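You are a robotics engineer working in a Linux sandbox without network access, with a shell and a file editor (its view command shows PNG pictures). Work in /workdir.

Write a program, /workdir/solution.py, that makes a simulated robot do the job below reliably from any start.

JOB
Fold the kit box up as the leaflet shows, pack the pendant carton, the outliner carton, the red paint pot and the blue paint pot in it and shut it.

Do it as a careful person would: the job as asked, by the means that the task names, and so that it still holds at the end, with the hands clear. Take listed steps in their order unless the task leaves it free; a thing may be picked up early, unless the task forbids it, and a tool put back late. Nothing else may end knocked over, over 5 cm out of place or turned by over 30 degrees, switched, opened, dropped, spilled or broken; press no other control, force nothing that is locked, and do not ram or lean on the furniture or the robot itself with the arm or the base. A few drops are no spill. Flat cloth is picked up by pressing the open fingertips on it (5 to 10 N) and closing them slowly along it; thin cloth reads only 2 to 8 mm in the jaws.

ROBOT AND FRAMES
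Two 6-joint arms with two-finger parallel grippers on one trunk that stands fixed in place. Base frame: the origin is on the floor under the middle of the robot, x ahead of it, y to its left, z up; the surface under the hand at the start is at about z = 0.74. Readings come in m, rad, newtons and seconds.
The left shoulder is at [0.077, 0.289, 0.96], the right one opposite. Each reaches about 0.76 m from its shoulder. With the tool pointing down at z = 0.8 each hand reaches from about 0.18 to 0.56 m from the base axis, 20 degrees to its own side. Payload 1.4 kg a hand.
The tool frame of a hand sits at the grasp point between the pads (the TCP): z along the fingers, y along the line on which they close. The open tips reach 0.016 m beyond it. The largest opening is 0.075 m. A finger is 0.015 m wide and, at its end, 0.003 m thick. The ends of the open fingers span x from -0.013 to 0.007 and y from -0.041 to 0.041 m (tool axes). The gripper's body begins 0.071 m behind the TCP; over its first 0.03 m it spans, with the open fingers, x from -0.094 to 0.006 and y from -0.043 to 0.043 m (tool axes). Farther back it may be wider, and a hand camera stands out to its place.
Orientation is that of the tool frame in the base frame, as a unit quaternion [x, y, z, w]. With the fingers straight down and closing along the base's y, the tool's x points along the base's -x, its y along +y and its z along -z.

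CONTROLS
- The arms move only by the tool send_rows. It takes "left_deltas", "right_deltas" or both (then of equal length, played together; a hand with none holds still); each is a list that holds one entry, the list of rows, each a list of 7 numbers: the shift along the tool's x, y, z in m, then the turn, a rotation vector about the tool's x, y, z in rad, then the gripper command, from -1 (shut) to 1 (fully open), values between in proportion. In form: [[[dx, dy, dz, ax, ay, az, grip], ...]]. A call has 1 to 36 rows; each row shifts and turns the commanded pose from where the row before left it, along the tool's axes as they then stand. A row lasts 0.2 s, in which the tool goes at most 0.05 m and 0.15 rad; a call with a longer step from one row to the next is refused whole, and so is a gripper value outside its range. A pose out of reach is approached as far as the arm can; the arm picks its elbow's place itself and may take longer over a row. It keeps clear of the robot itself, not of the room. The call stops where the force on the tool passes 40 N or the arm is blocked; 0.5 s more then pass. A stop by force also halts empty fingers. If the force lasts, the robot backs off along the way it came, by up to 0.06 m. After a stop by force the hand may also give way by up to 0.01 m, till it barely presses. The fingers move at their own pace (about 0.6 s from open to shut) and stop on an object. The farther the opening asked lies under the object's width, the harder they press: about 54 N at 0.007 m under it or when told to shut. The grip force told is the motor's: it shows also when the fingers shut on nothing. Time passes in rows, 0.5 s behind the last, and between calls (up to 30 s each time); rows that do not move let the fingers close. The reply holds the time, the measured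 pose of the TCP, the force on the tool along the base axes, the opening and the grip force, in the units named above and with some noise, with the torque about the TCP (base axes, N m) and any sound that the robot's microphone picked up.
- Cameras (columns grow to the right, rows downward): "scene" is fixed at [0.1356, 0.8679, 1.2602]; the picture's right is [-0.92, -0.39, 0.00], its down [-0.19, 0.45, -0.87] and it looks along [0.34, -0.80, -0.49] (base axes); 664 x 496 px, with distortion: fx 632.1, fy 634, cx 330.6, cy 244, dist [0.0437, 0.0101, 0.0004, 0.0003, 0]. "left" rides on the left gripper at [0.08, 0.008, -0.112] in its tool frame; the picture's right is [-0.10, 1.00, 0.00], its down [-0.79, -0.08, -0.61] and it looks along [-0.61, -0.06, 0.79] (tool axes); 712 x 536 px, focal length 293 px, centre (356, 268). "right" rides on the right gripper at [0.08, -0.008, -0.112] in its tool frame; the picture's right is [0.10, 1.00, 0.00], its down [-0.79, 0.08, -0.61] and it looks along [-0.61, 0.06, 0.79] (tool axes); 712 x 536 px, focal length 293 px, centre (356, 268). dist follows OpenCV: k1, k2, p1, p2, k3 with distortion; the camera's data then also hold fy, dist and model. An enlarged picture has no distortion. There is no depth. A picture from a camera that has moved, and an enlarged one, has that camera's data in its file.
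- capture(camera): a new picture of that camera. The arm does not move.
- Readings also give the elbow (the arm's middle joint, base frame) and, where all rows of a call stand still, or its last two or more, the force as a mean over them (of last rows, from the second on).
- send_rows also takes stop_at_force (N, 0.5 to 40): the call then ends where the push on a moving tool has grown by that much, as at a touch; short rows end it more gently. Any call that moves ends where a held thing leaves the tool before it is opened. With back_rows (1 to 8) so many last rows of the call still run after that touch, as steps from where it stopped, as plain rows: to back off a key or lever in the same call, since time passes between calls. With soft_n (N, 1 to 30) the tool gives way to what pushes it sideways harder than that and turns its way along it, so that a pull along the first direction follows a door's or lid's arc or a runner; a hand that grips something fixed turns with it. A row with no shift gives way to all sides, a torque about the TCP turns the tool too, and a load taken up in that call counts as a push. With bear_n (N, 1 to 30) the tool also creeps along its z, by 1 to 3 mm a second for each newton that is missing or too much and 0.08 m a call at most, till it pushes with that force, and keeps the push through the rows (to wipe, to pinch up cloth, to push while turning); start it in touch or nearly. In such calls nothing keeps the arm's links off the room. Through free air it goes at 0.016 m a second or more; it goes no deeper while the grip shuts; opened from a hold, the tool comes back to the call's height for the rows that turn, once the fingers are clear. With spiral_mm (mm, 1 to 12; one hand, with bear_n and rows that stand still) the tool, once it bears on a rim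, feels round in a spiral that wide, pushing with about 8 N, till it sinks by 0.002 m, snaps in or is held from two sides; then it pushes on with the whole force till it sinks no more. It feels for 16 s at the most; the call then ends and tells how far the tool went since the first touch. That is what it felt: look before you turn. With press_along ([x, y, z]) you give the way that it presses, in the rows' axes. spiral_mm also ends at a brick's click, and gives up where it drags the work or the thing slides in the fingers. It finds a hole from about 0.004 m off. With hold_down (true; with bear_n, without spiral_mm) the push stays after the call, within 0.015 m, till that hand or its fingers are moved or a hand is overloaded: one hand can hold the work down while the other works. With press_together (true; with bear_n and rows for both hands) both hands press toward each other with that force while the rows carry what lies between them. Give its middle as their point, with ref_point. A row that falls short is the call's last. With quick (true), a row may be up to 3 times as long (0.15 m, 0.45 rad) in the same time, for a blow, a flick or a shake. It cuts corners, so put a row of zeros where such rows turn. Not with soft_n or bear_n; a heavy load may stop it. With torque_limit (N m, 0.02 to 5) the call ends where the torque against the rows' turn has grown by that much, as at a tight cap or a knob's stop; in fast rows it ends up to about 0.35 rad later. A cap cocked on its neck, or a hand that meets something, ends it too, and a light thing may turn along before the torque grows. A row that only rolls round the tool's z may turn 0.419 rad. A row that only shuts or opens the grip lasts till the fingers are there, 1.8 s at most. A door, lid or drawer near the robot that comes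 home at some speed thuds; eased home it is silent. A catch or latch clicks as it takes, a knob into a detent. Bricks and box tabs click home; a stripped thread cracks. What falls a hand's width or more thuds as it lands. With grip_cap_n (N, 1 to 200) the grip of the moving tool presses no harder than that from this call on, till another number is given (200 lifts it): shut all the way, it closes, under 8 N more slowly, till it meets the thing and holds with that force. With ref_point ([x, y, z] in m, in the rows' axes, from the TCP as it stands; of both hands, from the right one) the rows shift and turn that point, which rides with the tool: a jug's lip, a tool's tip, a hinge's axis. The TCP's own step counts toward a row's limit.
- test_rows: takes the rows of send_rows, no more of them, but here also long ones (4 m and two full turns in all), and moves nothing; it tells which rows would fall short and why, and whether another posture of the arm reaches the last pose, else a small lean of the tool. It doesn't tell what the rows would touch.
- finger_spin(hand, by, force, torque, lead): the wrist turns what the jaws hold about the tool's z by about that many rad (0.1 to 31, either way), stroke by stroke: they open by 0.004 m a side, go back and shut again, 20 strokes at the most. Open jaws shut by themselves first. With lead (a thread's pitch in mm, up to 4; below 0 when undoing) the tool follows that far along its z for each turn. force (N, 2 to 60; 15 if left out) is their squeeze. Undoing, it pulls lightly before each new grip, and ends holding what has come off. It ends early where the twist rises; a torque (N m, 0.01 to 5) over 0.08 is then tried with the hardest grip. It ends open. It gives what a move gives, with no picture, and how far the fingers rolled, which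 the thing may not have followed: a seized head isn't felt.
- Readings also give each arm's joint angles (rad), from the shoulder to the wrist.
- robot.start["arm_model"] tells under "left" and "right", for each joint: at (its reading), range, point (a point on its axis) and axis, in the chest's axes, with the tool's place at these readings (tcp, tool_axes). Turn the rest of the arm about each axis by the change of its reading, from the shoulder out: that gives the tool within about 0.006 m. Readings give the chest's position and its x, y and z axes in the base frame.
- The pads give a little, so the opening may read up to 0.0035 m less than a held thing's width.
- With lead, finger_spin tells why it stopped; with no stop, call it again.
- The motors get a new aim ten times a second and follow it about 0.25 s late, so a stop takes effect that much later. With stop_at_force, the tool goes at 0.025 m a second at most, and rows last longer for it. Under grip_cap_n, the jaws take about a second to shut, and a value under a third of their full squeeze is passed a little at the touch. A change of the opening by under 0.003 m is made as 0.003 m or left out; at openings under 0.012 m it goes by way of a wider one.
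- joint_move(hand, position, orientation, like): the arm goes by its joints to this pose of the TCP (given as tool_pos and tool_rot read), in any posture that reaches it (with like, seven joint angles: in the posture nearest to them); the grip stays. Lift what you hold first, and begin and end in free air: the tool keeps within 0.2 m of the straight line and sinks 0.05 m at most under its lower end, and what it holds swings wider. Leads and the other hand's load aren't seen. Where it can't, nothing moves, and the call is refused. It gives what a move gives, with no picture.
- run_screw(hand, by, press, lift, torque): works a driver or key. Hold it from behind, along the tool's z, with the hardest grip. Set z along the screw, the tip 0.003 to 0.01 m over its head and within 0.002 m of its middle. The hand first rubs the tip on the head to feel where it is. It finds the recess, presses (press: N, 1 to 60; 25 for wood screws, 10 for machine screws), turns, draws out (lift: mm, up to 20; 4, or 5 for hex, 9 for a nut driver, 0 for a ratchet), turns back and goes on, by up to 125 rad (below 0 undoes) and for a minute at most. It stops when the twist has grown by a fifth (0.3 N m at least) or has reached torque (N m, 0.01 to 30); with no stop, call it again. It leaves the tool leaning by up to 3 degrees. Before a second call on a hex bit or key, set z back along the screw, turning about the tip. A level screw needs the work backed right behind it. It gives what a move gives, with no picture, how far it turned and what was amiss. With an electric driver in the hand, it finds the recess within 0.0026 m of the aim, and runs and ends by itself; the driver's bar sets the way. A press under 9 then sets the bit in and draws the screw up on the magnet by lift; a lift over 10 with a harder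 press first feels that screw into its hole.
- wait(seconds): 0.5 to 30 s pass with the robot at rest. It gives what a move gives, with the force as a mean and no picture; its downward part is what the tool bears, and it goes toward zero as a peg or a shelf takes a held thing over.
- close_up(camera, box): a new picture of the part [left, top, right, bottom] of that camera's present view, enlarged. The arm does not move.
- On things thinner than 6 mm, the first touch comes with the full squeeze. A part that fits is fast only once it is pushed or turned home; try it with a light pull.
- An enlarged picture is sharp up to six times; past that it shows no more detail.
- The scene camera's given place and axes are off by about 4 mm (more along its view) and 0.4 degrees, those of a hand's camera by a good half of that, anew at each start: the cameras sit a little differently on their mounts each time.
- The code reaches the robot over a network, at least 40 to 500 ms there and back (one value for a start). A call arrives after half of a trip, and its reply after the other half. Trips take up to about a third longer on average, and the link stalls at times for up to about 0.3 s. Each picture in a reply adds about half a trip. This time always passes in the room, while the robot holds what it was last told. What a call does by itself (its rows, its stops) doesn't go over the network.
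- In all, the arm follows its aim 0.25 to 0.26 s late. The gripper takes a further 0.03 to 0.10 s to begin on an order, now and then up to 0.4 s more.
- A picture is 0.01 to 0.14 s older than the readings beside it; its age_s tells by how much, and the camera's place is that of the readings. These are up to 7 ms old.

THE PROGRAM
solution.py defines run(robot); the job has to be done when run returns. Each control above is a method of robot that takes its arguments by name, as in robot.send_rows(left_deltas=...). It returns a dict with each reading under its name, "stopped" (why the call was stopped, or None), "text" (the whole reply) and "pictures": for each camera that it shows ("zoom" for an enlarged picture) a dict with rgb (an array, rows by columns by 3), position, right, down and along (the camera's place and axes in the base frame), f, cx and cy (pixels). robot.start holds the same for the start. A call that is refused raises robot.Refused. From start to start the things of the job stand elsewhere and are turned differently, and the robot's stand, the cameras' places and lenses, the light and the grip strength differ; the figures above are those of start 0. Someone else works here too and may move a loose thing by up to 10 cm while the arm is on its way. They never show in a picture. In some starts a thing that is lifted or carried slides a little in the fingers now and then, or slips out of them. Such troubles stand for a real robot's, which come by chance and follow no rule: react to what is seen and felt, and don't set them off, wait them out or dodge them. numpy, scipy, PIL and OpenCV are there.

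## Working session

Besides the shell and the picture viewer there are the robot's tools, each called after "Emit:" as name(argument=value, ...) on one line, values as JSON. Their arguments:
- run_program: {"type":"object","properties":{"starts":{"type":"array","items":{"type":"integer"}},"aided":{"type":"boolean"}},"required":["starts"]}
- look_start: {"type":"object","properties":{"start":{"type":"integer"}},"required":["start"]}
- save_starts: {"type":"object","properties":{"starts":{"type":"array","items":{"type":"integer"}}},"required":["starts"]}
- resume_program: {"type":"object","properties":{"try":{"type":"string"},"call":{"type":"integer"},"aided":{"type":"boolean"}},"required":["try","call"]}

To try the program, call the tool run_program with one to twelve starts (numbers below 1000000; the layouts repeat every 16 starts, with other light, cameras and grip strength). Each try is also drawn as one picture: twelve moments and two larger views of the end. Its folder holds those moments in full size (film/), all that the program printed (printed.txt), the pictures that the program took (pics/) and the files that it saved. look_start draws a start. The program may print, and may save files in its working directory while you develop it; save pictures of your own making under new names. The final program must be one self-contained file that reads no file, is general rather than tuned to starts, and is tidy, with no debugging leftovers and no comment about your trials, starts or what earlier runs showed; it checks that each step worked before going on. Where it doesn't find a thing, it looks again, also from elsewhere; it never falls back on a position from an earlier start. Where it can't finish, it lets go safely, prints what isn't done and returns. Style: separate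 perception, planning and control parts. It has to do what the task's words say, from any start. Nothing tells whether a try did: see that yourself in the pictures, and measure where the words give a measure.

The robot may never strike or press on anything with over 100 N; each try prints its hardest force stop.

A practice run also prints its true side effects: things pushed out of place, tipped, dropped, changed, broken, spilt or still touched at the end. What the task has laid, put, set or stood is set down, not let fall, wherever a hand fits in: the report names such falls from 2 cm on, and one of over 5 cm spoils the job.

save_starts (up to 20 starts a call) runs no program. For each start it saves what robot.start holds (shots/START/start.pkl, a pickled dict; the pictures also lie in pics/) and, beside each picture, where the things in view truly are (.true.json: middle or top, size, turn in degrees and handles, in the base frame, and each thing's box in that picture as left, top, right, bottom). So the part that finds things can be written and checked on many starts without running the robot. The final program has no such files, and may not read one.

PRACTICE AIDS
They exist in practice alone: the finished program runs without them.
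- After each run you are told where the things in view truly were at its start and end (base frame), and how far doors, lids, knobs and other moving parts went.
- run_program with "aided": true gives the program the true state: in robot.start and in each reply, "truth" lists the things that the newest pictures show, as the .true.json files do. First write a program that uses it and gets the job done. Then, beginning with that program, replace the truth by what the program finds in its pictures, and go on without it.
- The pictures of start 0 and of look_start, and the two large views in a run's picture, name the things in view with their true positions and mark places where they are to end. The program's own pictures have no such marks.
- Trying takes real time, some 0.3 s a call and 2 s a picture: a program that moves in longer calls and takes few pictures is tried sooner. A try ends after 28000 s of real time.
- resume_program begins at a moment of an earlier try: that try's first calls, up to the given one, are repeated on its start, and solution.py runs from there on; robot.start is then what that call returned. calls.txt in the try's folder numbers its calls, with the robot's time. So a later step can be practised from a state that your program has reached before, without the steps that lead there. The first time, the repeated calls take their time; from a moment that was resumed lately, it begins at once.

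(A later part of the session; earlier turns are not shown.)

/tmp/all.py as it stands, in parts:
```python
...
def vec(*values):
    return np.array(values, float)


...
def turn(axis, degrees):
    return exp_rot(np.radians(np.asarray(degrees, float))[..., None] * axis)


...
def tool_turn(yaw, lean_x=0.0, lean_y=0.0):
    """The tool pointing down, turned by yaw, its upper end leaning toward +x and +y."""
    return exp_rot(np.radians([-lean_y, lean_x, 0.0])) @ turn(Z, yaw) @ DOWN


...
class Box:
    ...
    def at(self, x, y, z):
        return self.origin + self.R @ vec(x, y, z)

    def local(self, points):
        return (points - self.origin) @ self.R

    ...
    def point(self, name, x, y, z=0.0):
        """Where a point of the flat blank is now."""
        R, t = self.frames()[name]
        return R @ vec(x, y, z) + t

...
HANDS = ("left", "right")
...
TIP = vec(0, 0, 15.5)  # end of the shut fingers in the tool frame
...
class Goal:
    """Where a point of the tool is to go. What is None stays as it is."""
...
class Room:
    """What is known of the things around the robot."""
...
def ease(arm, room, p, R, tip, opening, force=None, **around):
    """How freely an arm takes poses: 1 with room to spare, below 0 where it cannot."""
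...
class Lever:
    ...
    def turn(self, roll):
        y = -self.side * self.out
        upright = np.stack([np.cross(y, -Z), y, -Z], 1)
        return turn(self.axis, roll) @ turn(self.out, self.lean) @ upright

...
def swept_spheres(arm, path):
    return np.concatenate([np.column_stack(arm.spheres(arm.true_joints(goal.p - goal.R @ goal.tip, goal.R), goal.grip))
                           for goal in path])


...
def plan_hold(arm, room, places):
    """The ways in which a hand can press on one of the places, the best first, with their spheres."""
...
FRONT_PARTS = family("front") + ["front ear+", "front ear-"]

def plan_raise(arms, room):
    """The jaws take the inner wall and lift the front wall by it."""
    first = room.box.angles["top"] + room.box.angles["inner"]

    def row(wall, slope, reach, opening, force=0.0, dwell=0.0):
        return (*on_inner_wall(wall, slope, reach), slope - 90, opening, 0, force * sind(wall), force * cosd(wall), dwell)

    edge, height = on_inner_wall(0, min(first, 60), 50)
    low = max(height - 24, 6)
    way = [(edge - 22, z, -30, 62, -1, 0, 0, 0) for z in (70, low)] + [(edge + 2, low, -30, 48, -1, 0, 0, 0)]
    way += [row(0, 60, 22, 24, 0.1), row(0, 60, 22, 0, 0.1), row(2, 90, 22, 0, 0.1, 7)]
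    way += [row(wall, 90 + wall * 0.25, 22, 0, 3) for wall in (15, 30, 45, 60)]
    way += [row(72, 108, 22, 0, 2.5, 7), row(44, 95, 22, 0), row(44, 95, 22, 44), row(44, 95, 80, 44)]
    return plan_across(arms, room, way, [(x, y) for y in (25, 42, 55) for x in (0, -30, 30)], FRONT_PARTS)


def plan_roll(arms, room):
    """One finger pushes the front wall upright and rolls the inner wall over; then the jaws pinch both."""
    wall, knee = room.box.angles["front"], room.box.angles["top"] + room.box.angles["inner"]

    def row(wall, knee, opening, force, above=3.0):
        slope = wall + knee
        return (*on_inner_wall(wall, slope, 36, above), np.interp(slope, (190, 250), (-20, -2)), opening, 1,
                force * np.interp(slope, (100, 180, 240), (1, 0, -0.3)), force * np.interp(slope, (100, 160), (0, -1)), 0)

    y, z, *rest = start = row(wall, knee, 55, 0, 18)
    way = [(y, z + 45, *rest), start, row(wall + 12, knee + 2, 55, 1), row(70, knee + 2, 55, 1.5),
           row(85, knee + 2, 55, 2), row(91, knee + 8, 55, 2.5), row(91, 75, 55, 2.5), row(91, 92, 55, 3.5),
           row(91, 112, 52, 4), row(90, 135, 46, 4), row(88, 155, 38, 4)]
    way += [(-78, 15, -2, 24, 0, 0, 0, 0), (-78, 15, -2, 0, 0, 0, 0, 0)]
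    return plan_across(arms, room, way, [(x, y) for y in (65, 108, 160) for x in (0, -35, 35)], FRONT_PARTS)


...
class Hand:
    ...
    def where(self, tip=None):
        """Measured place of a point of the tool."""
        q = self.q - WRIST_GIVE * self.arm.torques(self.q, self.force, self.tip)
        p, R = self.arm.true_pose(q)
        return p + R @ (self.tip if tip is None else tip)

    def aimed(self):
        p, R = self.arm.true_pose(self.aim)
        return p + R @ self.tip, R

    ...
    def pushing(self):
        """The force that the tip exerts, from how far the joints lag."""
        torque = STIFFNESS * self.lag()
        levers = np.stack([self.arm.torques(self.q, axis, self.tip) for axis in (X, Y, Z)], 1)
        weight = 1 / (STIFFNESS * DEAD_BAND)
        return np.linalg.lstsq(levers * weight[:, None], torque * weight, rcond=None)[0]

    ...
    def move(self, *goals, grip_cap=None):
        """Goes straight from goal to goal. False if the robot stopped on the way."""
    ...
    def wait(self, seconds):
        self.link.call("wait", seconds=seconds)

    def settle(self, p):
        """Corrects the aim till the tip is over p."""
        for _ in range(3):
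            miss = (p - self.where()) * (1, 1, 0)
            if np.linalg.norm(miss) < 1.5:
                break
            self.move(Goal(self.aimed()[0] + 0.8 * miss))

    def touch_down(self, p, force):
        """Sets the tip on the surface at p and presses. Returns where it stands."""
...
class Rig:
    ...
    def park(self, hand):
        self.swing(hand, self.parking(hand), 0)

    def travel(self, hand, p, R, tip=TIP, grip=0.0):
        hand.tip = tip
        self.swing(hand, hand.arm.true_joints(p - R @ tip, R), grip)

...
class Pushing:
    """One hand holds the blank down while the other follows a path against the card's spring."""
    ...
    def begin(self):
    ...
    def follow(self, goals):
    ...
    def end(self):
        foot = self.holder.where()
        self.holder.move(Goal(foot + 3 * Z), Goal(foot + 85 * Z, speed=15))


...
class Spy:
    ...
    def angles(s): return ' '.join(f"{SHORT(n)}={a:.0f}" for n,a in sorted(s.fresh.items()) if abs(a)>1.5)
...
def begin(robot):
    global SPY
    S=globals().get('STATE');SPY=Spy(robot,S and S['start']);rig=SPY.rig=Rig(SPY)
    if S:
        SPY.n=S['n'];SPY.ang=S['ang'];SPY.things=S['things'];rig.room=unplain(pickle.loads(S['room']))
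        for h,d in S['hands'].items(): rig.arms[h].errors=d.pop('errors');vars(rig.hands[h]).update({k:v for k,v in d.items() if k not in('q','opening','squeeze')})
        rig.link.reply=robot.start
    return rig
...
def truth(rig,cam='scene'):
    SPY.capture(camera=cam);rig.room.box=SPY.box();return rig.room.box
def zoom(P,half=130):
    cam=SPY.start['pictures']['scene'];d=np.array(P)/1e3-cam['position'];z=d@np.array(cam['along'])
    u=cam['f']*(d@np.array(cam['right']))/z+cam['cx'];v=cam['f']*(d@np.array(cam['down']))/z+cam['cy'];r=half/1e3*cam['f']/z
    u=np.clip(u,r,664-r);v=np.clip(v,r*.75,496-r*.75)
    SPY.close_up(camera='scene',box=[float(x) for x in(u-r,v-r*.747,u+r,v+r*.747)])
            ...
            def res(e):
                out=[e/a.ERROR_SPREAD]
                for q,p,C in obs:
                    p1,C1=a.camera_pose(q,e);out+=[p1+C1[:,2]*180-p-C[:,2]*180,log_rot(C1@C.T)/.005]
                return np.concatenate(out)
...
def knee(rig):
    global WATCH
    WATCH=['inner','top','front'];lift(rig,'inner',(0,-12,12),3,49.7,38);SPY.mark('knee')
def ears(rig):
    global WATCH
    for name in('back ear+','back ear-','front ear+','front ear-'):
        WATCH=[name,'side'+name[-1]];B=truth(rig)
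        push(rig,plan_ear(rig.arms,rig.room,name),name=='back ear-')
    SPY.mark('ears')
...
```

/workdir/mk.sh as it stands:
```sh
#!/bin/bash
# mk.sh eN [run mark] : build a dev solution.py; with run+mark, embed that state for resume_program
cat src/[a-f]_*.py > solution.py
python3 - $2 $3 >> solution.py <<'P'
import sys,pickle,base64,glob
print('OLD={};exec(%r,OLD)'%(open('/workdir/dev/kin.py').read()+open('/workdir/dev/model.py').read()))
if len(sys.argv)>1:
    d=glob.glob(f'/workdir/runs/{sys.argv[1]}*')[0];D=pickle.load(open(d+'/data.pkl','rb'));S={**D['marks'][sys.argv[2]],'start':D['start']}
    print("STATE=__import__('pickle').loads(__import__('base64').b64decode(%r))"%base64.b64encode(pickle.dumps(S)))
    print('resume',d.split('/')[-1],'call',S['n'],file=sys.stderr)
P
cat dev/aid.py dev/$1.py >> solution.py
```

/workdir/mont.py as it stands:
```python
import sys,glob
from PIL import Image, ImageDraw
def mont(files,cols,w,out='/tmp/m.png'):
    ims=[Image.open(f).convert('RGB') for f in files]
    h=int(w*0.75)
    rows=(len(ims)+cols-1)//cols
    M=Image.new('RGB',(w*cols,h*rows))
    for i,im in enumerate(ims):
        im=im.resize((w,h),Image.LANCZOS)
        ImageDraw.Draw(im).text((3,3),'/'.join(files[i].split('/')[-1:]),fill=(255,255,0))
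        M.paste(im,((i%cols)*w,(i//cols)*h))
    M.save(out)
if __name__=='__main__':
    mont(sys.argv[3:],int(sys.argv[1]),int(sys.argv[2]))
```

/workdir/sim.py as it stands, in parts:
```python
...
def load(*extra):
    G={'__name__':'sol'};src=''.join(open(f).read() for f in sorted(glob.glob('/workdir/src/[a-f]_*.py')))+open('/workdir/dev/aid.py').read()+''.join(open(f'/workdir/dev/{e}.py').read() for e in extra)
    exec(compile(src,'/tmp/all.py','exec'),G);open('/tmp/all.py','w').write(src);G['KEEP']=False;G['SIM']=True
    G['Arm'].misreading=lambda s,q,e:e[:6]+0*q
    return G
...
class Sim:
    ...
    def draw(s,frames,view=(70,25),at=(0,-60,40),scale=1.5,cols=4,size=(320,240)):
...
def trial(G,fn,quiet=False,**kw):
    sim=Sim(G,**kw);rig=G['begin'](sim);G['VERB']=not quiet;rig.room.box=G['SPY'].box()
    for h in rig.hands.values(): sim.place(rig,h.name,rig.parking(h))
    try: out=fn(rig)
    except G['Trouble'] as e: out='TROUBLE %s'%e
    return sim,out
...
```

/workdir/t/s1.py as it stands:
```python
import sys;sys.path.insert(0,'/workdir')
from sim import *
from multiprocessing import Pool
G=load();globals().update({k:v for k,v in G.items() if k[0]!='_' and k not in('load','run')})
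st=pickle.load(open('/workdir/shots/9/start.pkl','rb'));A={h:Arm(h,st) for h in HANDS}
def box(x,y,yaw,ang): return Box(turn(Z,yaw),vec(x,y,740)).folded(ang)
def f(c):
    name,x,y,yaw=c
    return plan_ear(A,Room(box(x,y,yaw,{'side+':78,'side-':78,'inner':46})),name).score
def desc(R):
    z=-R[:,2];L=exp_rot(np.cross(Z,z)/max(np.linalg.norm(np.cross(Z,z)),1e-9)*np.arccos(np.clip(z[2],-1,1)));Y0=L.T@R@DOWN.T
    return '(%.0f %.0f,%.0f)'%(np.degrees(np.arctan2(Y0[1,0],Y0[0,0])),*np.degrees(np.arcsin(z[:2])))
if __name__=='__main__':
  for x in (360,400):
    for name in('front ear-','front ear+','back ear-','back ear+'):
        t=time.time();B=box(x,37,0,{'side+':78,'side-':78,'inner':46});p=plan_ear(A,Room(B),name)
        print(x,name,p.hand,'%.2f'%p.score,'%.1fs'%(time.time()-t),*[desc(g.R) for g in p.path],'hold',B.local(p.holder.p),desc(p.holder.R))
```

```bash
cd /workdir && cat > dev/e17.py <<'E'
def st(rig,tag,h):
    B=truth(rig);zoom(B.at(0,-70,30),90);print(tag,'w %.1f f %.1f'%(h.opening,h.squeeze),B.local(h.where()),h.pushing(),SPY.angles())
def main(rig):
    R,L=rig.hands['right'],rig.hands['left']
    rig.park(L);B=truth(rig)
    R.force=0*X;R.trim=0*R.trim
    R.move(Goal(R.where(TIP),tip=TIP));R.wait(10);st(rig,'held',R)
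    R.move(Goal(grip=30),Goal(),Goal(grip=55),Goal(),Goal(B.at(0,-76,100)));st(rig,'free',R)
    B=truth(rig)
    k=B.point('inner',0,-141.3);print('knee',B.local(k))
    p=B.at(0,B.local(k)[1]+1,B.local(k)[2]+1.5)
    rig.travel(R,p+30*Z,B.R@tool_turn(80))
    foot=R.touch_down(p,8);st(rig,'8',R)
    for f in(16,23,29,35):
        R.move(Goal(R.where(),force=-f*Z));st(rig,f,R)
    R.move(Goal(R.where()+3*Z),Goal(p+40*Z));st(rig,'off',R)
E
./mk.sh e17 028 pinched
```

```text
resume 028_start9 call 369
```

Emit:
resume_program(try="028_start9", call=369, aided=true)

```text
start 9: the program ran to its end; ended at 679 s after 32 calls; force stops 0; side effects: none; picture: runs/030_start9/film.png
truly, at the start (base frame, m): kit box middle [0.352, 0.036, 0.741], turned 2.0 degrees; pendant carton middle [0.513, -0.124, 0.75], turned -108.0 degrees; kit box inside top [0.352, 0.038, 0.743], turned 2.0 degrees; outliner carton middle [0.46, -0.248, 0.75], turned 120.0 degrees; red paint pot middle [0.482, -0.34, 0.752], turned 46.0 degrees; blue paint pot middle [0.301, -0.224, 0.752], turned -71.0 degrees; kit box left side middle [0.249, 0.033, 0.741], turned to -0.0 degrees (shut 90.0, open 0.0); kit box left front ear middle [0.252, -0.075, 0.741], turned to -0.0 degrees (shut 90.0, open 0.0); kit box front wall middle [0.355, -0.072, 0.741], turned to -0.0 degrees (shut 90.0, open 0.0); kit box left back ear middle [0.246, 0.14, 0.741], turned to 0.0 degrees (shut 90.0, open 0.0); kit box back wall middle [0.348, 0.144, 0.741], turned to -0.0 degrees (shut 90.0, open 0.0); kit box wall top middle [0.356, -0.102, 0.741], turned to -0.0 degrees (shut 90.0, open 0.0); kit box inner wall middle [0.357, -0.132, 0.741], turned to -0.0 degrees (shut 90.0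, open 0.0); kit box right side middle [0.455, 0.039, 0.741], turned to -0.0 degrees (shut 90.0, open 0.0); kit box right front ear middle [0.458, -0.068, 0.741], turned to -0.0 degrees (shut 90.0, open 0.0); kit box right back ear middle [0.451, 0.147, 0.741], turned to 0.0 degrees (shut 90.0, open 0.0)
truly, at the end (base frame, m): kit box middle [0.348, 0.067, 0.742], turned -5.0 degrees; pendant carton middle [0.513, -0.124, 0.75], turned -108.0 degrees; kit box inside top [0.348, 0.069, 0.743], turned -5.0 degrees; outliner carton middle [0.46, -0.248, 0.75], turned 120.0 degrees; red paint pot middle [0.482, -0.34, 0.752], turned 46.0 degrees; blue paint pot middle [0.301, -0.224, 0.752], turned -71.0 degrees; kit box inner wall middle [0.338, -0.054, 0.786], turned to 71.5 degrees (shut 90.0, open 0.0); kit box wall top middle [0.336, -0.066, 0.762], turned to 32.7 degrees (shut 90.0, open 0.0); kit box front wall middle [0.339, -0.039, 0.75], turned to 19.5 degrees (shut 90.0, open 0.0); kit box right front ear middle [0.394, -0.019, 0.773], turned to 81.9 degrees (shut 90.0, open 0.0); kit box left front ear middle [0.289, -0.008, 0.772], turned to 87.1 degrees (shut 90.0, open 0.0); kit box right side middle [0.429, 0.06, 0.768], turned to 78.6 degrees (shut 90.0, open 0.0); kit box left side middle [0.267, 0.074, 0.768], turned to 80.7 degrees (shut 90.0, open 0.0); kit box left lid wing middle [0.274, 0.289, 0.742], turned to 0.1 degrees (shut 90.0, open 0.0); kit box right back ear middle [0.411, 0.153, 0.773], turned to 65.2 degrees (shut 90.0, open 0.0); kit box left back ear middle [0.302, 0.159, 0.772], turned to 71.4 degrees (shut 90.0, open 0.0)
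truly, parts that move: kit box left side turns from 90 (shut) to 0 (open) degrees: -0 at the start, -0 to 87.9 on the way, 80.7 at the end; kit box left front ear turns from 90 (shut) to 0 (open) degrees: -0 at the start, -0 to 90 on the way, 87.1 at the end; kit box front wall turns from 90 (shut) to 0 (open) degrees: -0 at the start, -0 to 90.6 on the way, 19.5 at the end; kit box left back ear turns from 90 (shut) to 0 (open) degrees: 0 at the start, 0 to 71.5 on the way, 71.4 at the end; kit box back wall turns from 90 (shut) to 0 (open) degrees: -0 at the start, -1.5 to -0 on the way, -0 at the end; kit box wall top turns from 90 (shut) to 0 (open) degrees: -0 at the start, -0 to 58.1 on the way, 32.7 at the end; kit box inner wall turns from 90 (shut) to 0 (open) degrees: -0 at the start, -0 to 124.2 on the way, 71.5 at the end; kit box right side turns from 90 (shut) to 0 (open) degrees: -0 at the start, -0 to 87.8 on the way, 78.6 at the end
held w 8.1 f 39.7 [ -1.4 -77.5  36.5] [ 0.1  0.6 -1.8] be+=65 be-=72 front=90 fe+=90 fe-=90 inner=121 s+=88 s-=88 top=58
free w 55.2 f 0.0 [ -2.3 -75.5 102.7] [-0.1 -0.   0.4] be+=65 be-=71 front=52 fe+=84 fe-=87 inner=72 s+=79 s-=81 top=33
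knee [   0.  -115.    49.9]
8 w 0.0 f 38.8 [   3.3 -130.4   45. ] [-0.3  0.5 -5.5] be+=65 be-=71 front=32 fe+=82 fe-=87 inner=77 s+=79 s-=81 top=34
16 w 0.0 f 38.6 [   0.7 -145.1   28.8] [-0.8 -0.  -6.2] be-=71 front=27 fe+=82 fe-=87 inner=73 s+=79 s-=81 top=33
23 w 0.0 f 38.4 [  -2.6 -156.7    1.2] [ -0.6   0.4 -11.1] be-=71 front=4 fe+=82 fe-=87 inner=91 s+=79 s-=81 top=38
29 w 0.0 f 38.0 [  -4.8 -159.4   -1.3] [ -0.1   0.3 -29.6] be-=71 front=5 fe+=82 fe-=87 inner=92 s+=79 s-=81 top=38
35 w 0.0 f 38.6 [  -5.6 -160.2   -2.8] [ -0.1   0.5 -34.4] be-=71 front=6 fe+=82 fe-=87 inner=91 s+=79 s-=81 top=37
off w 0.0 f 38.8 [  16.8 -145.3   91.6] [-0.7  0.1  0.4] be+=65 be-=71 front=20 fe+=82 fe-=87 inner=72 s+=79 s-=81 top=33
```

```bash
cd /workdir && cat > t/s2.py <<'E'
import sys;sys.path.insert(0,'/workdir');sys.path.insert(0,'/workdir/t')
from s1 import *
ang={'side+':88,'side-':88,'front':90,'top':58,'inner':121,'front ear+':90,'front ear-':90,'back ear+':66,'back ear-':70}
for pose in((346,34,1),(380,34,0),(380,90,0),(380,-30,0),(380,34,20),(380,34,-20),(420,34,0)):
  B=box(*pose,ang);room=Room(B);res=[]
  for hand,other in(HANDS,HANDS[::-1]):
    hold=plan_hold(A[other],room,np.array([B.at(x,-76,60) for x in(-55,-35,35,55)]))
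    for x,flip,aside,lean in itertools.product((-48,0,48),(0,180),(-30,-15,0,15,30),(0,)):
        R=B.R@tool_turn(flip,aside,lean);g=Goal(B.at(x,-78,25),R,TIP,10.)
        e=ease(A[hand],room,g.p[None],R[None],TIP,10,ignore=FRONT_PARTS)[0]
        if e<.2: continue
        h,s=hold(swept_spheres(A[hand],[g]),e)
        if h.p is not None: res.append((s-.004*abs(aside),hand,x,flip,aside,B.local(h.p),desc(h.R)))
  res.sort(key=lambda r:-r[0]);print(pose)
  for r in res[:3]: print('  %.2f'%r[0],*r[1:])
E
python3 t/s2.py
```

```text
(346, 34, 1)
  0.25 right 0 0 -30 [ 55. -76.  60.] (-30 17,34)
  0.19 left 0 0 -30 [ 55. -76.  60.] (30 17,-34)
  0.11 left -48 0 0 [ 55. -76.  60.] (30 17,-34)
(380, 34, 0)
  0.72 left -48 0 -15 [ 55. -76.  60.] (60 17,-34)
  0.48 right -48 0 -15 [ 55. -76.  60.] (-90 17,34)
  0.21 left 0 0 -30 [ 55. -76.  60.] (30 17,-34)
(380, 90, 0)
  0.70 right -48 0 -15 [ 55. -76.  60.] (-60 17,34)
  0.43 left -48 0 -15 [ 55. -76.  60.] (90 17,-34)
  0.24 right 0 0 -30 [ 55. -76.  60.] (-30 17,34)
(380, -30, 0)
  0.67 left -48 0 -15 [ 55. -76.  60.] (60 17,-34)
  0.21 left 0 0 -30 [ 55. -76.  60.] (30 17,-34)
  0.19 left -48 0 -30 [ 55. -76.  60.] (90 -0,-0)
(380, 34, 20)
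  0.30 right -48 0 -15 [ 35. -76.  60.] (0 17,34)
  0.19 left -48 0 -30 [ 55. -76.  60.] (-60 -0,-0)
  0.14 right -48 0 -30 [ 35. -76.  60.] (-30 -0,18)
(380, 34, -20)
  0.72 left -48 0 -15 [ 55. -76.  60.] (60 17,-34)
  0.45 left 0 0 -30 [ 55. -76.  60.] (30 17,-34)
  0.39 right -48 0 -15 [ 55. -76.  60.] (-60 17,34)
(420, 34, 0)
  0.23 left -48 0 -15 [ 55. -76.  60.] (30 -0,-35)
  0.19 left -48 0 -30 [ 55. -76.  60.] (-60 -0,-0)
  -0.05 right -48 0 -30 [ 35. -76.  60.] (-120 17,34)
```

```bash
cd /workdir && cat > dev/e17.py <<'E'
def st(rig,tag,h):
    B=truth(rig);zoom(B.at(0,-70,30),90);print(tag,'w %.1f f %.1f'%(h.opening,h.squeeze),B.local(h.where()),h.pushing(),'z %.1f'%(SPY.things['kit box']['centre'][2]*1e3-740),SPY.angles())
def main(rig):
    R,L=rig.hands['right'],rig.hands['left']
    rig.park(L);B=truth(rig)
    R.force=0*X;R.trim=0*R.trim
    R.move(Goal(R.where(TIP),tip=TIP));R.wait(5);st(rig,'held',R)
    for f in(15,25,34):
        R.move(Goal(R.where(),force=-f*Z));st(rig,f,R)
    p=R.where();R0=R.aimed()[1]
    for a in(10,20,30):
        R.move(Goal(p,turn(B.R[:,0],-a)@R0,force=-25*Z,speed=6));st(rig,'roll%d'%a,R)
    R.move(Goal(p,R0,force=-25*Z,speed=6));st(rig,'back',R)
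    for cap in(25,15):
        R.move(Goal(R.where(),force=-34*Z),grip_cap=cap);st(rig,'cap%d'%cap,R)
    R.move(Goal(R.where()))
    for w in (14,22,34):
        R.move(Goal(grip=w),Goal(),Goal());st(rig,'open %d'%w,R)
E
./mk.sh e17 028 pinched
```

```text
resume 028_start9 call 369
```

Emit:
resume_program(try="028_start9", call=369, aided=true)

```text
start 9: the program ran to its end; ended at 681 s after 43 calls; force stops 0; side effects: kit box front is still touched; kit box inner is still touched; picture: runs/031_start9/film.png
truly, at the start (base frame, m): kit box middle [0.352, 0.036, 0.741], turned 2.0 degrees; pendant carton middle [0.513, -0.124, 0.75], turned -108.0 degrees; kit box inside top [0.352, 0.038, 0.743], turned 2.0 degrees; outliner carton middle [0.46, -0.248, 0.75], turned 120.0 degrees; red paint pot middle [0.482, -0.34, 0.752], turned 46.0 degrees; blue paint pot middle [0.301, -0.224, 0.752], turned -71.0 degrees; kit box left side middle [0.249, 0.033, 0.741], turned to -0.0 degrees (shut 90.0, open 0.0); kit box left front ear middle [0.252, -0.075, 0.741], turned to -0.0 degrees (shut 90.0, open 0.0); kit box front wall middle [0.355, -0.072, 0.741], turned to -0.0 degrees (shut 90.0, open 0.0); kit box left back ear middle [0.246, 0.14, 0.741], turned to 0.0 degrees (shut 90.0, open 0.0); kit box back wall middle [0.348, 0.144, 0.741], turned to -0.0 degrees (shut 90.0, open 0.0); kit box wall top middle [0.356, -0.102, 0.741], turned to -0.0 degrees (shut 90.0, open 0.0); kit box inner wall middle [0.357, -0.132, 0.741], turned to -0.0 degrees (shut 90.0, open 0.0); kit box right side middle [0.455, 0.039, 0.741], turned to -0.0 degrees (shut 90.0, open 0.0); kit box right front ear middle [0.458, -0.068, 0.741],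 turned to -0.0 degrees (shut 90.0, open 0.0); kit box right back ear middle [0.451, 0.147, 0.741], turned to 0.0 degrees (shut 90.0, open 0.0)
truly, at the end (base frame, m): kit box middle [0.347, 0.027, 0.744], turned 1.0 degrees; pendant carton middle [0.513, -0.124, 0.75], turned -108.0 degrees; kit box inside top [0.347, 0.029, 0.745], turned 1.0 degrees; outliner carton middle [0.46, -0.248, 0.75], turned 120.0 degrees; blue paint pot middle [0.301, -0.224, 0.752], turned -71.0 degrees; kit box inner wall middle [0.349, -0.039, 0.778], turned to 104.9 degrees (shut 90.0, open 0.0); kit box front wall middle [0.349, -0.056, 0.768], turned to 88.3 degrees (shut 90.0, open 0.0); kit box wall top middle [0.349, -0.055, 0.797], turned to 45.3 degrees (shut 90.0, open 0.0); kit box left front ear middle [0.3, -0.053, 0.77], turned to 89.4 degrees (shut 90.0, open 0.0); kit box right front ear middle [0.397, -0.051, 0.77], turned to 89.4 degrees (shut 90.0, open 0.0); kit box left side middle [0.27, 0.025, 0.77], turned to 87.3 degrees (shut 90.0, open 0.0); kit box right side middle [0.425, 0.028, 0.77], turned to 87.3 degrees (shut 90.0, open 0.0); kit box left back ear middle [0.296, 0.113, 0.773], turned to 70.9 degrees (shut 90.0, open 0.0); kit box right back ear middle [0.397, 0.118, 0.773], turned to 64.7 degrees (shut 90.0, open 0.0); kit box back wall middle [0.345, 0.135, 0.745], turned to -1.8 degrees (shut 90.0, open 0.0); kit box left lid wing middle [0.251, 0.24, 0.744], turned to 0.1 degrees (shut 90.0, open 0.0)
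truly, parts that move: kit box left side turns from 90 (shut) to 0 (open) degrees: -0 at the start, -0 to 88.1 on the way, 87.3 at the end; kit box left front ear turns from 90 (shut) to 0 (open) degrees: -0 at the start, -0 to 90 on the way, 89.4 at the end; kit box front wall turns from 90 (shut) to 0 (open) degrees: -0 at the start, -0 to 90.6 on the way, 88.3 at the end; kit box left back ear turns from 90 (shut) to 0 (open) degrees: 0 at the start, 0 to 71.5 on the way, 70.9 at the end; kit box back wall turns from 90 (shut) to 0 (open) degrees: -0 at the start, -1.9 to 0.1 on the way, -1.8 at the end; kit box wall top turns from 90 (shut) to 0 (open) degrees: -0 at the start, -0 to 64.8 on the way, 45.3 at the end; kit box inner wall turns from 90 (shut) to 0 (open) degrees: -0 at the start, -0 to 124.2 on the way, 104.9 at the end; kit box right side turns from 90 (shut) to 0 (open) degrees: -0 at the start, -0 to 88.1 on the way, 87.3 at the end
held w 8.1 f 40.0 [ -2.  -77.   35.6] [ 0.1  0.6 -1.5] z 5.0 be+=65 be-=72 front=90 fe+=90 fe-=90 inner=121 s+=88 s-=88 top=58
15 w 8.1 f 39.5 [ -3.  -78.3  34.7] [  0.1   0.3 -15.1] z 4.0 be+=65 be-=72 front=90 fe+=90 fe-=90 inner=121 s+=88 s-=88 top=58
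25 w 8.2 f 39.7 [ -5.2 -78.7  32.8] [  0.5   0.  -24.4] z 4.0 back=-2 be+=65 be-=72 front=90 fe+=90 fe-=90 inner=121 s+=88 s-=88 top=59
34 w 8.2 f 39.6 [ -7.7 -80.   31.4] [  0.7  -0.2 -32.6] z 4.0 back=-2 be+=65 be-=72 front=90 fe+=90 fe-=90 inner=120 s+=88 s-=88 top=59
roll10 w 9.6 f 47.1 [ -6.2 -78.4  32.2] [  0.3   0.  -26.6] z 1.0 be+=65 be-=72 front=90 fe+=90 fe-=90 inner=118 s+=88 s-=88 top=62
roll20 w 13.1 f 50.2 [ -6.9 -80.3  33.2] [  0.7   0.2 -25.5] z 1.0 be+=65 be-=72 front=90 fe+=90 fe-=90 inner=116 s+=88 s-=88 top=64
roll30 w 17.7 f 50.4 [ -7.7 -81.4  34.2] [  1.2   0.8 -25.1] z 1.0 be+=65 be-=72 front=90 fe+=90 fe-=90 inner=115 s+=88 s-=88 top=65
back w 8.2 f 40.8 [ -3.  -80.6  29.6] [ -0.   -0.1 -22.7] z 5.0 back=-2 be+=65 be-=72 front=90 fe+=90 fe-=90 inner=121 s+=88 s-=88 top=59
cap25 w 8.5 f 26.3 [ -7.6 -82.8  24.3] [  0.7  -0.3 -32. ] z 3.0 be+=65 be-=72 front=90 fe+=90 fe-=90 inner=119 s+=88 s-=88 top=60
cap15 w 9.0 f 17.7 [ -5.  -80.    9.8] [  0.4  -1.2 -26.3] z 4.0 back=-2 be+=65 be-=71 front=90 fe+=90 fe-=90 inner=116 s+=88 s-=88 top=64
open 14 w 14.2 f 1.1 [ -0.2 -75.6  11.7] [-0.4 -0.7  0.9] z 2.0 be+=65 be-=71 front=90 fe+=90 fe-=90 inner=116 s+=88 s-=88 top=57
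open 22 w 22.4 f 0.8 [  0.3 -71.1  11.7] [-0.4 -0.8  1.3] z 1.0 be+=65 be-=71 front=89 fe+=90 fe-=90 inner=111 s+=88 s-=88 top=53
open 34 w 32.8 f 2.7 [  0.3 -66.1  11.7] [-0.4 -0.8  1.3] z 4.0 back=-2 be+=65 be-=71 front=88 fe+=89 fe-=89 inner=105 s+=87 s-=87 top=45
```

```bash
cd /workdir
cat > t/fb.py <<'E'
import sys;sys.path.insert(0,'/workdir')
from sim import *
from multiprocessing import Pool
G=load('e16');globals().update({k:v for k,v in G.items() if k[0]!='_' and k not in('load','run','main')})
def case(k,kind,verb=False):
    r=np.random.default_rng(k);u=r.uniform
    st={'side+':(150,u(76,81)),'side-':(150,u(76,81)),'front ear+':(165,u(82,90)),'front ear-':(165,u(82,90)),'back ear+':(135,68),'back ear-':(135,68)}
    st.update({'A':{'inner':(90,46)},'B':{'top':(90,46)},'E':{'top':(45,20),'inner':(55,26)}}[kind])
    def fn(rig):
        G['WATCH']=['front','top','inner','front ear+','front ear-','side+','side-'];G['show']=lambda *a:0
        off=u(-2,2,3)*(1,1,.7);S=G['SPY']
        for planner in(G['plan_raise'],G['plan_roll']):
            B=truth(rig);rig.room.box=replace(B,origin=B.origin+off);plan=planner(rig.arms,rig.room)
            pu=Pushing(rig,plan);pu.begin();pu.follow(plan.path[1:])
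            if planner is G['plan_raise']: pu.end()
        truth(rig);a=dict(S.ang);pu.hand.move(Goal(),Goal(),Goal(),Goal(),grip_cap=200);truth(rig)
        return '%s%.0f/%.0f/%.0f>%.0f/%.0f'%('*' if S.r.latched else '',a['front'],a['top'],a['inner'],S.ang['top'],S.ang['inner'])
    return trial(G,fn,quiet=not verb,pose=(360,37,0),state=st,mu=.5,muf=.7,seed=k,err=1)
def f(c): return case(*c)[1]
if __name__=='__main__':
    if len(sys.argv)>2:
        sim,out=case(int(sys.argv[2]),sys.argv[1],True);print(out);sim.draw(sim.film[-12:],view=(40,30),at=(0,-70,45),scale=2)
    else:
      with Pool(2) as P:
        for kind in sys.argv[1]: print(kind,*P.map(f,[(k,kind) for k in range(12)]),flush=True)
E
time python3 t/fb.py ABE
```

```text
A 90/53/127>53/127 90/51/128>50/129 90/52/127>52/128 90/53/127>51/128 90/52/128>52/128 90/52/128>51/128 90/52/128>51/128 90/53/127>52/127 90/53/126>54/126 90/52/127>51/128 90/51/128>51/128 90/52/128>52/128
B 90/87/2>86/2 *91/48/129>68/112 91/-3/139>24/139 90/86/2>81/2 91/3/118>3/126 90/74/28>87/6 91/4/118>4/125 90/35/130>53/125 91/-2/126>-1/140 90/87/0>81/0 91/2/118>2/125 90/86/3>81/4
E *89/87/93>89/92 90/56/123>55/125 90/63/117>59/121 90/55/124>54/126 *89/76/104>73/108 *90/69/111>64/116 *90/72/108>66/114 *90/68/112>62/118 *90/67/113>62/118 90/56/123>53/127 90/60/120>55/125 90/53/127>54/126
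SOUND A click.
SOUND A click.
SOUND A click.
SOUND A click.
SOUND A click.
SOUND A click.
SOUND A click.
real	4m21.328s
user	7m14.026s
sys	0m5.834s
```

```bash
cd /workdir && cat > dev/e17.py <<'E'
def st(rig,tag,h):
    B=truth(rig);zoom(B.at(0,-70,70),130);print(tag,'w %.1f f %.1f'%(h.opening,h.squeeze),B.local(h.where()),h.pushing(),'z %.1f'%(SPY.things['kit box']['centre'][2]*1e3-740),SPY.angles())
def main(rig):
    R,L=rig.hands['right'],rig.hands['left']
    B=truth(rig)
    R.force=0*X;R.trim=0*R.trim
    R.move(Goal(R.where(TIP),tip=TIP));R.wait(5);st(rig,'held',R)
    rig.travel(L,B.at(0,200,50),B.R@tool_turn(0,0,10));L.touch_down(B.at(0,200,3),20)
    R.move(Goal(B.at(0,-77.5,25),grip=14,speed=6));st(rig,'loose',R)
    T=B.R@tool_turn(0,28,0)
    R.move(Goal(B.at(-56,-77.5,40),T,speed=10));st(rig,'lean',R)
    for z in(32,24,18,12,6):
        R.move(Goal(B.at(-56,-77.5,z),speed=5));st(rig,z,R)
    corner=vec(-80,0,-71)
    for f in(15,25,34):
        R.move(Goal(R.where(corner),tip=corner,force=-f*Z));st(rig,f,R)
    R.move(Goal(R.where()+10*Z))
    for w in (22,34,50):
        R.move(Goal(grip=w),Goal(),Goal());st(rig,'open %d'%w,R)
E
./mk.sh e17 028 pinched
```

```text
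resume 028_start9 call 369
```

Emit:
resume_program(try="028_start9", call=369, aided=true)

```text
start 9: the program ran to its end; ended at 682 s after 51 calls; force stops 0; side effects: kit box inner is still touched; kit box lid is still touched; picture: runs/032_start9/film.png
truly, at the start (base frame, m): kit box middle [0.352, 0.036, 0.741], turned 2.0 degrees; pendant carton middle [0.513, -0.124, 0.75], turned -108.0 degrees; kit box inside top [0.352, 0.038, 0.743], turned 2.0 degrees; outliner carton middle [0.46, -0.248, 0.75], turned 120.0 degrees; red paint pot middle [0.482, -0.34, 0.752], turned 46.0 degrees; blue paint pot middle [0.301, -0.224, 0.752], turned -71.0 degrees; kit box left side middle [0.249, 0.033, 0.741], turned to -0.0 degrees (shut 90.0, open 0.0); kit box left front ear middle [0.252, -0.075, 0.741], turned to -0.0 degrees (shut 90.0, open 0.0); kit box front wall middle [0.355, -0.072, 0.741], turned to -0.0 degrees (shut 90.0, open 0.0); kit box left back ear middle [0.246, 0.14, 0.741], turned to 0.0 degrees (shut 90.0, open 0.0); kit box back wall middle [0.348, 0.144, 0.741], turned to -0.0 degrees (shut 90.0, open 0.0); kit box wall top middle [0.356, -0.102, 0.741], turned to -0.0 degrees (shut 90.0, open 0.0); kit box inner wall middle [0.357, -0.132, 0.741], turned to -0.0 degrees (shut 90.0, open 0.0); kit box right side middle [0.455, 0.039, 0.741], turned to -0.0 degrees (shut 90.0, open 0.0); kit box right front ear middle [0.458, -0.068, 0.741], turned to -0.0 degrees (shut 90.0, open 0.0); kit box right back ear middle [0.451, 0.147, 0.741], turned to 0.0 degrees (shut 90.0, open 0.0)
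truly, at the end (base frame, m): kit box middle [0.326, 0.037, 0.742], turned -4.0 degrees; pendant carton middle [0.513, -0.124, 0.75], turned -108.0 degrees; kit box inside top [0.326, 0.038, 0.743], turned -4.0 degrees; outliner carton middle [0.46, -0.248, 0.75], turned 120.0 degrees; blue paint pot middle [0.301, -0.224, 0.752], turned -71.0 degrees; kit box wall top middle [0.32, -0.045, 0.797], turned to 41.8 degrees (shut 90.0, open 0.0); kit box inner wall middle [0.321, -0.025, 0.781], turned to 98.0 degrees (shut 90.0, open 0.0); kit box front wall middle [0.32, -0.046, 0.768], turned to 87.1 degrees (shut 90.0, open 0.0); kit box lid middle [0.34, 0.247, 0.741], turned to 0.0 degrees (shut 90.0, open 0.0); kit box left front ear middle [0.272, -0.038, 0.77], turned to 89.3 degrees (shut 90.0, open 0.0); kit box right front ear middle [0.369, -0.045, 0.77], turned to 89.3 degrees (shut 90.0, open 0.0); kit box left lid wing middle [0.248, 0.257, 0.742], turned to 0.4 degrees (shut 90.0, open 0.0); kit box back wall middle [0.333, 0.145, 0.741], turned to -0.0 degrees (shut 90.0, open 0.0); kit box right lid wing middle [0.432, 0.245, 0.742], turned to 0.2 degrees (shut 90.0, open 0.0); kit box left side middle [0.248, 0.042, 0.768], turned to 87.0 degrees (shut 90.0, open 0.0); kit box lid flap middle [0.346, 0.345, 0.742], turned to 1.4 degrees (shut 90.0, open 0.0)
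truly, parts that move: kit box left side turns from 90 (shut) to 0 (open) degrees: -0 at the start, -0 to 87.8 on the way, 87 at the end; kit box left front ear turns from 90 (shut) to 0 (open) degrees: -0 at the start, -0 to 90 on the way, 89.3 at the end; kit box front wall turns from 90 (shut) to 0 (open) degrees: -0 at the start, -0 to 90.6 on the way, 87.1 at the end; kit box left back ear turns from 90 (shut) to 0 (open) degrees: 0 at the start, 0 to 71.5 on the way, 71.5 at the end; kit box back wall turns from 90 (shut) to 0 (open) degrees: -0 at the start, -6 to -0 on the way, -0 at the end; kit box wall top turns from 90 (shut) to 0 (open) degrees: -0 at the start, -0 to 57.5 on the way, 41.8 at the end; kit box inner wall turns from 90 (shut) to 0 (open) degrees: -0 at the start, -0 to 124.3 on the way, 98 at the end; kit box right side turns from 90 (shut) to 0 (open) degrees: -0 at the start, -0 to 87.8 on the way, 87.5 at the end
held w 8.2 f 40.1 [ -2.1 -77.3  38.9] [-0.1  0.7 -2.4] z 8.0 be+=65 be-=72 front=91 fe+=90 fe-=90 inner=122 s+=88 s-=88 top=57
loose w 12.5 f 3.3 [  1.  -76.8  36.7] [ 0.1  0.7 -5.3] z 1.0 front=90 fe-=90 inner=119 s+=87 s-=87 top=49
lean w 12.9 f 4.9 [ -6.2 -76.9  39.1] [-4.2 -0.  -1.5] z 2.0 front=90 fe+=90 fe-=90 inner=121 s+=88 s-=88 top=49
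32 w 12.8 f 4.6 [ -6.6 -76.2  38.7] [-4.9 -0.1 -4.4] z 1.0 front=90 fe+=90 fe-=90 inner=121 s-=88 top=50
24 w 12.8 f 4.7 [ -8.9 -76.8  35.2] [-4.6 -0.2 -5.5] z 1.0 front=90 fe+=90 fe-=90 inner=121 s-=88 top=51
18 w 12.6 f 3.8 [-11.4 -76.3  31. ] [-4.5 -0.4 -6. ] z 1.0 front=90 fe+=90 fe-=90 inner=120 s-=88 top=53
12 w 12.5 f 2.9 [-11.7 -76.5  30.3] [-4.7 -0.1 -7.1] z 1.0 front=90 fe+=90 fe-=90 inner=120 s-=88 top=53
6 w 12.5 f 3.3 [-11.5 -76.3  30.5] [-5.   0.2 -8.5] z 1.0 front=90 fe+=90 fe-=90 inner=120 s-=88 top=53
15 w 12.3 f 1.7 [ 96.8 -70.4  73.7] [ -0.5  -0.2 -14.3] z 1.0 front=90 fe+=90 fe-=90 inner=120 s-=88 top=53
25 w 12.2 f 2.0 [ 96.9 -70.2  70.5] [  0.9  -0.1 -27.2] z 1.0 front=90 fe+=90 fe-=90 inner=120 s-=88 top=52
34 w 14.9 f 0.1 [ 93.9 -73.9  64.4] [  1.   -0.1 -35.8] z 1.0 front=90 fe+=90 fe-=90 inner=119 s-=88 top=51
open 22 w 22.0 f 1.0 [ 97.9 -69.8  76.5] [-0.8 -2.  -0.6] z 2.0 front=89 fe+=90 fe-=90 inner=111 s-=88 top=48
open 34 w 34.2 f 0.6 [ 98.1 -69.8  76.9] [-0.9 -1.9 -0.6] z 2.0 front=88 fe+=89 fe-=89 inner=104 s-=87 top=45
open 50 w 50.3 f 0.4 [ 97.6 -70.7  76.6] [-0.8 -1.6 -0.3] z 2.0 front=87 fe+=89 fe-=89 inner=98 s-=87 top=42
```

```bash
cd /workdir && ls runs/032_start9/pics/*zoom* | tail -14 | head -12 | tail -8 | xargs python3 mont.py 2 660; python3 - <<'E'
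import cv2
im=cv2.imread('/tmp/m.png');print(im.shape);cv2.imwrite('/tmp/m.png',im[im.shape[0]*2//4:im.shape[0]*3//4])
E
```

```text
(1200, 1600, 3)Traceback (most recent call last):
  File "/workdir/mont.py", line 14, in <module>
    mont(sys.argv[3:],int(sys.argv[1]),int(sys.argv[2]))
    ~~~~^^^^^^^^^^^^^^^^^^^^^^^^^^^^^^^^^^^^^^^^^^^^^^^^
  File "/workdir/mont.py", line 4, in mont
    ims=[Image.open(f).convert('RGB') for f in files]
         ~~~~~~~~~~^^^
    raise UnidentifiedImageError(msg)
PIL.UnidentifiedImageError: cannot identify image file 'runs/032_start9/pics/454_zoom.json'
```

View /tmp/m.png

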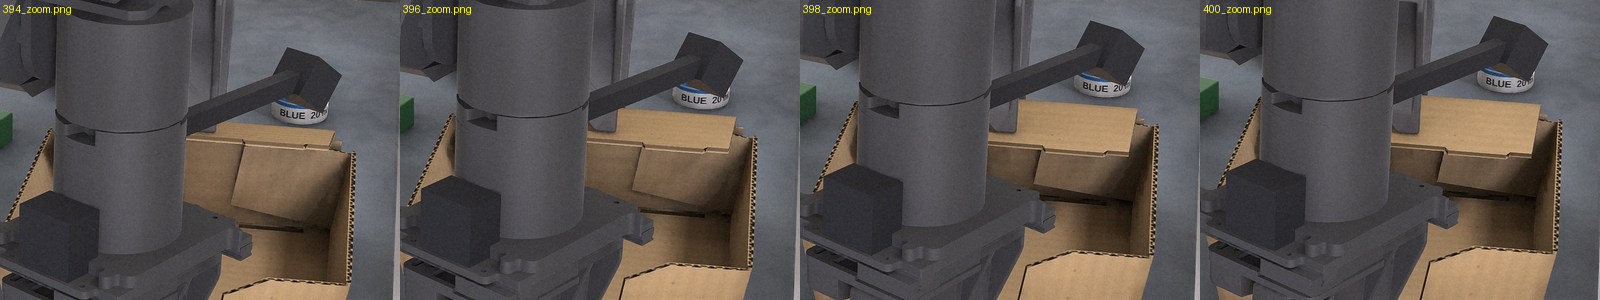

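```bash
cd /workdir && cat > dev/e17.py <<'E'
def st(rig,tag,h):
    B=truth(rig);zoom(B.at(0,-70,70),130);print(tag,'w %.1f f %.1f'%(h.opening,h.squeeze),B.local(h.where()),h.pushing(),'z %.1f'%(SPY.things['kit box']['centre'][2]*1e3-740),SPY.angles());return B
def main(rig):
    R,L=rig.hands['right'],rig.hands['left']
    B=truth(rig)
    R.force=0*X;R.trim=0*R.trim
    R.move(Goal(R.where(TIP),tip=TIP));R.wait(5);st(rig,'held',R)
    R.move(Goal(B.at(0,-70,35),grip=30,speed=6));B=st(rig,'loose',R)
    rig.travel(L,B.at(-30,270,50),B.R@tool_turn(0,0,20));L.touch_down(B.at(-30,270,3),24);B=truth(rig)
    T=B.R@tool_turn(0,27,0)
    R.move(Goal(B.at(-58,-70,45),T,speed=10));B=st(rig,'lean',R)
    R.settle(B.at(-58,-70,45));B=st(rig,'settled',R)
    R.move(Goal(R.aimed()[0]-7*B.R[:,1]-15*Z,grip=14,speed=4),Goal(),Goal());st(rig,'shut',R)
    for z in range(4):
        R.move(Goal(R.aimed()[0]-8*Z,speed=5));st(rig,z,R)
    corner=vec(-80,0,-71)
    for f in(15,25,34):
        R.move(Goal(R.where(corner),tip=corner,force=-f*Z));st(rig,f,R)
    R.move(Goal(R.where()+10*Z))
    for w in (22,34,50):
        R.move(Goal(grip=w),Goal(),Goal());st(rig,'open %d'%w,R)
E
./mk.sh e17 028 pinched
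```

```text
resume 028_start9 call 369
```

Emit:
resume_program(try="028_start9", call=369, aided=true)

```text
start 9: the program ran to its end; ended at 689 s after 57 calls; force stops 0; side effects: kit box inner is still touched; kit box lid is still touched; picture: runs/033_start9/film.png
truly, at the start (base frame, m): kit box middle [0.352, 0.036, 0.741], turned 2.0 degrees; pendant carton middle [0.513, -0.124, 0.75], turned -108.0 degrees; kit box inside top [0.352, 0.038, 0.743], turned 2.0 degrees; outliner carton middle [0.46, -0.248, 0.75], turned 120.0 degrees; red paint pot middle [0.482, -0.34, 0.752], turned 46.0 degrees; blue paint pot middle [0.301, -0.224, 0.752], turned -71.0 degrees; kit box left side middle [0.249, 0.033, 0.741], turned to -0.0 degrees (shut 90.0, open 0.0); kit box left front ear middle [0.252, -0.075, 0.741], turned to -0.0 degrees (shut 90.0, open 0.0); kit box front wall middle [0.355, -0.072, 0.741], turned to -0.0 degrees (shut 90.0, open 0.0); kit box left back ear middle [0.246, 0.14, 0.741], turned to 0.0 degrees (shut 90.0, open 0.0); kit box back wall middle [0.348, 0.144, 0.741], turned to -0.0 degrees (shut 90.0, open 0.0); kit box wall top middle [0.356, -0.102, 0.741], turned to -0.0 degrees (shut 90.0, open 0.0); kit box inner wall middle [0.357, -0.132, 0.741], turned to -0.0 degrees (shut 90.0, open 0.0); kit box right side middle [0.455, 0.039, 0.741], turned to -0.0 degrees (shut 90.0, open 0.0); kit box right front ear middle [0.458, -0.068, 0.741], turned to -0.0 degrees (shut 90.0, open 0.0); kit box right back ear middle [0.451, 0.147, 0.741], turned to 0.0 degrees (shut 90.0, open 0.0)
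truly, at the end (base frame, m): kit box middle [0.308, 0.03, 0.741], turned -7.0 degrees; pendant carton middle [0.513, -0.124, 0.75], turned -108.0 degrees; kit box inside top [0.308, 0.032, 0.743], turned -7.0 degrees; outliner carton middle [0.46, -0.248, 0.75], turned 120.0 degrees; blue paint pot middle [0.301, -0.224, 0.752], turned -71.0 degrees; kit box left front ear middle [0.25, -0.042, 0.77], turned to 89.1 degrees (shut 90.0, open 0.0); kit box wall top middle [0.298, -0.053, 0.797], turned to 40.5 degrees (shut 90.0, open 0.0); kit box inner wall middle [0.301, -0.03, 0.783], turned to 92.8 degrees (shut 90.0, open 0.0); kit box front wall middle [0.298, -0.053, 0.768], turned to 85.9 degrees (shut 90.0, open 0.0); kit box lid flap middle [0.344, 0.338, 0.742], turned to 0.3 degrees (shut 90.0, open 0.0); kit box lid middle [0.333, 0.24, 0.741], turned to -0.0 degrees (shut 90.0, open 0.0); kit box left lid wing middle [0.241, 0.254, 0.742], turned to 0.3 degrees (shut 90.0, open 0.0); kit box right front ear middle [0.347, -0.054, 0.77], turned to 89.1 degrees (shut 90.0, open 0.0); kit box left side middle [0.23, 0.039, 0.768], turned to 86.9 degrees (shut 90.0, open 0.0); kit box right lid wing middle [0.425, 0.232, 0.742], turned to 0.1 degrees (shut 90.0, open 0.0); kit box right side middle [0.385, 0.021, 0.768], turned to 86.9 degrees (shut 90.0, open 0.0)
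truly, parts that move: kit box left side turns from 90 (shut) to 0 (open) degrees: -0 at the start, -0 to 87.9 on the way, 86.9 at the end; kit box left front ear turns from 90 (shut) to 0 (open) degrees: -0 at the start, -0 to 90.7 on the way, 89.1 at the end; kit box front wall turns from 90 (shut) to 0 (open) degrees: -0 at the start, -0 to 90.6 on the way, 85.9 at the end; kit box left back ear turns from 90 (shut) to 0 (open) degrees: 0 at the start, 0 to 71.5 on the way, 71.3 at the end; kit box back wall turns from 90 (shut) to 0 (open) degrees: -0 at the start, -1.5 to -0 on the way, 0 at the end; kit box wall top turns from 90 (shut) to 0 (open) degrees: -0 at the start, -0 to 59.5 on the way, 40.5 at the end; kit box inner wall turns from 90 (shut) to 0 (open) degrees: -0 at the start, -0 to 124.3 on the way, 92.8 at the end; kit box right side turns from 90 (shut) to 0 (open) degrees: -0 at the start, -0 to 87.9 on the way, 86.9 at the end
held w 8.2 f 40.1 [ -2.1 -77.3  38.9] [-0.1  0.7 -2.4] z 8.0 be+=65 be-=72 front=91 fe+=90 fe-=90 inner=122 s+=88 s-=88 top=57
loose w 30.3 f 1.2 [ -2.2 -69.2  39.7] [-0.1  0.5 -1.5] z 1.0 be+=65 be-=72 front=87 fe+=89 fe-=89 inner=96 s+=86 s-=86 top=39
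lean w 28.5 f 2.4 [-22.9 -69.2  46.9] [-2.4  0.2 -1.8] z 2.0 front=89 fe+=90 fe-=90 inner=96 s+=84 s-=84 top=36
settled w 28.5 f 2.1 [-39.7 -71.   47.2] [-2.2  0.3 -2.2] z 2.0 be-=71 front=89 fe+=91 fe-=91 inner=99 s+=84 s-=84 top=36
shut w 15.4 f 12.2 [-38.7 -74.3  46.2] [-4.7 -0.  -8.9] z 1.0 front=90 fe+=90 fe-=90 inner=114 s+=86 s-=86 top=42
STOP stopped in row 3 (right hand): the held thing left the tool; the commanded pose is now the measured one []
0 w 14.5 f 2.3 [-40.9 -76.6  33.2] [-0.5  0.4 -1.3] z 2.0 front=90 fe+=90 fe-=90 inner=120 s+=88 s-=88 top=50
1 w 14.6 f 1.8 [-41.9 -76.   32.1] [-0.1  0.3 -1.4] z 1.0 be-=71 front=90 fe+=90 fe-=90 inner=120 s+=88 s-=88 top=51
2 w 14.5 f 2.2 [-41.6 -75.6  31.9] [-0.7  0.9 -3.5] z 1.0 be-=71 front=90 fe+=90 fe-=90 inner=120 s+=88 s-=88 top=51
3 w 14.6 f 2.5 [-41.5 -75.4  31.6] [-1.2  1.4 -5.4] z 1.0 front=90 fe+=90 fe-=90 inner=119 s+=88 s-=88 top=51
15 w 14.6 f 2.2 [ 67.6 -68.9  71.2] [  0.5   0.5 -16.5] z 1.0 front=90 fe+=90 fe-=90 inner=118 s+=88 s-=88 top=52
25 w 14.7 f 3.2 [ 66.1 -69.6  69.4] [  0.4   0.2 -24.1] z 1.0 front=90 fe+=90 fe-=90 inner=117 s+=88 s-=88 top=53
34 w 15.1 f 4.8 [ 65.6 -70.9  67.2] [  0.5   0.3 -33.2] z 2.0 front=90 fe+=90 fe-=90 inner=111 s+=88 s-=88 top=60
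open 22 w 21.9 f 1.4 [ 70.3 -65.9  79.3] [-0.3 -0.5 -0.5] z 4.0 be-=71 front=89 fe+=90 fe-=90 inner=110 s+=87 s-=88 top=48
open 34 w 34.0 f 1.3 [ 70.3 -64.6  80.3] [ 0.  -0.7 -1.1] z 2.0 be-=71 front=87 fe-=89 inner=99 s+=87 s-=87 top=43
open 50 w 50.0 f 0.2 [ 68.1 -65.5  80.3] [ 0.6 -0.6 -1.1] z 1.0 be-=71 front=86 fe+=89 fe-=89 inner=93 s+=87 s-=87 top=40
```

```bash
cd /workdir && ls runs/033_start9/pics/*zoom.png | tail -9 | sed -n '1p;3p;5p;6p' | xargs python3 mont.py 2 660
```

```text
(no output)
```

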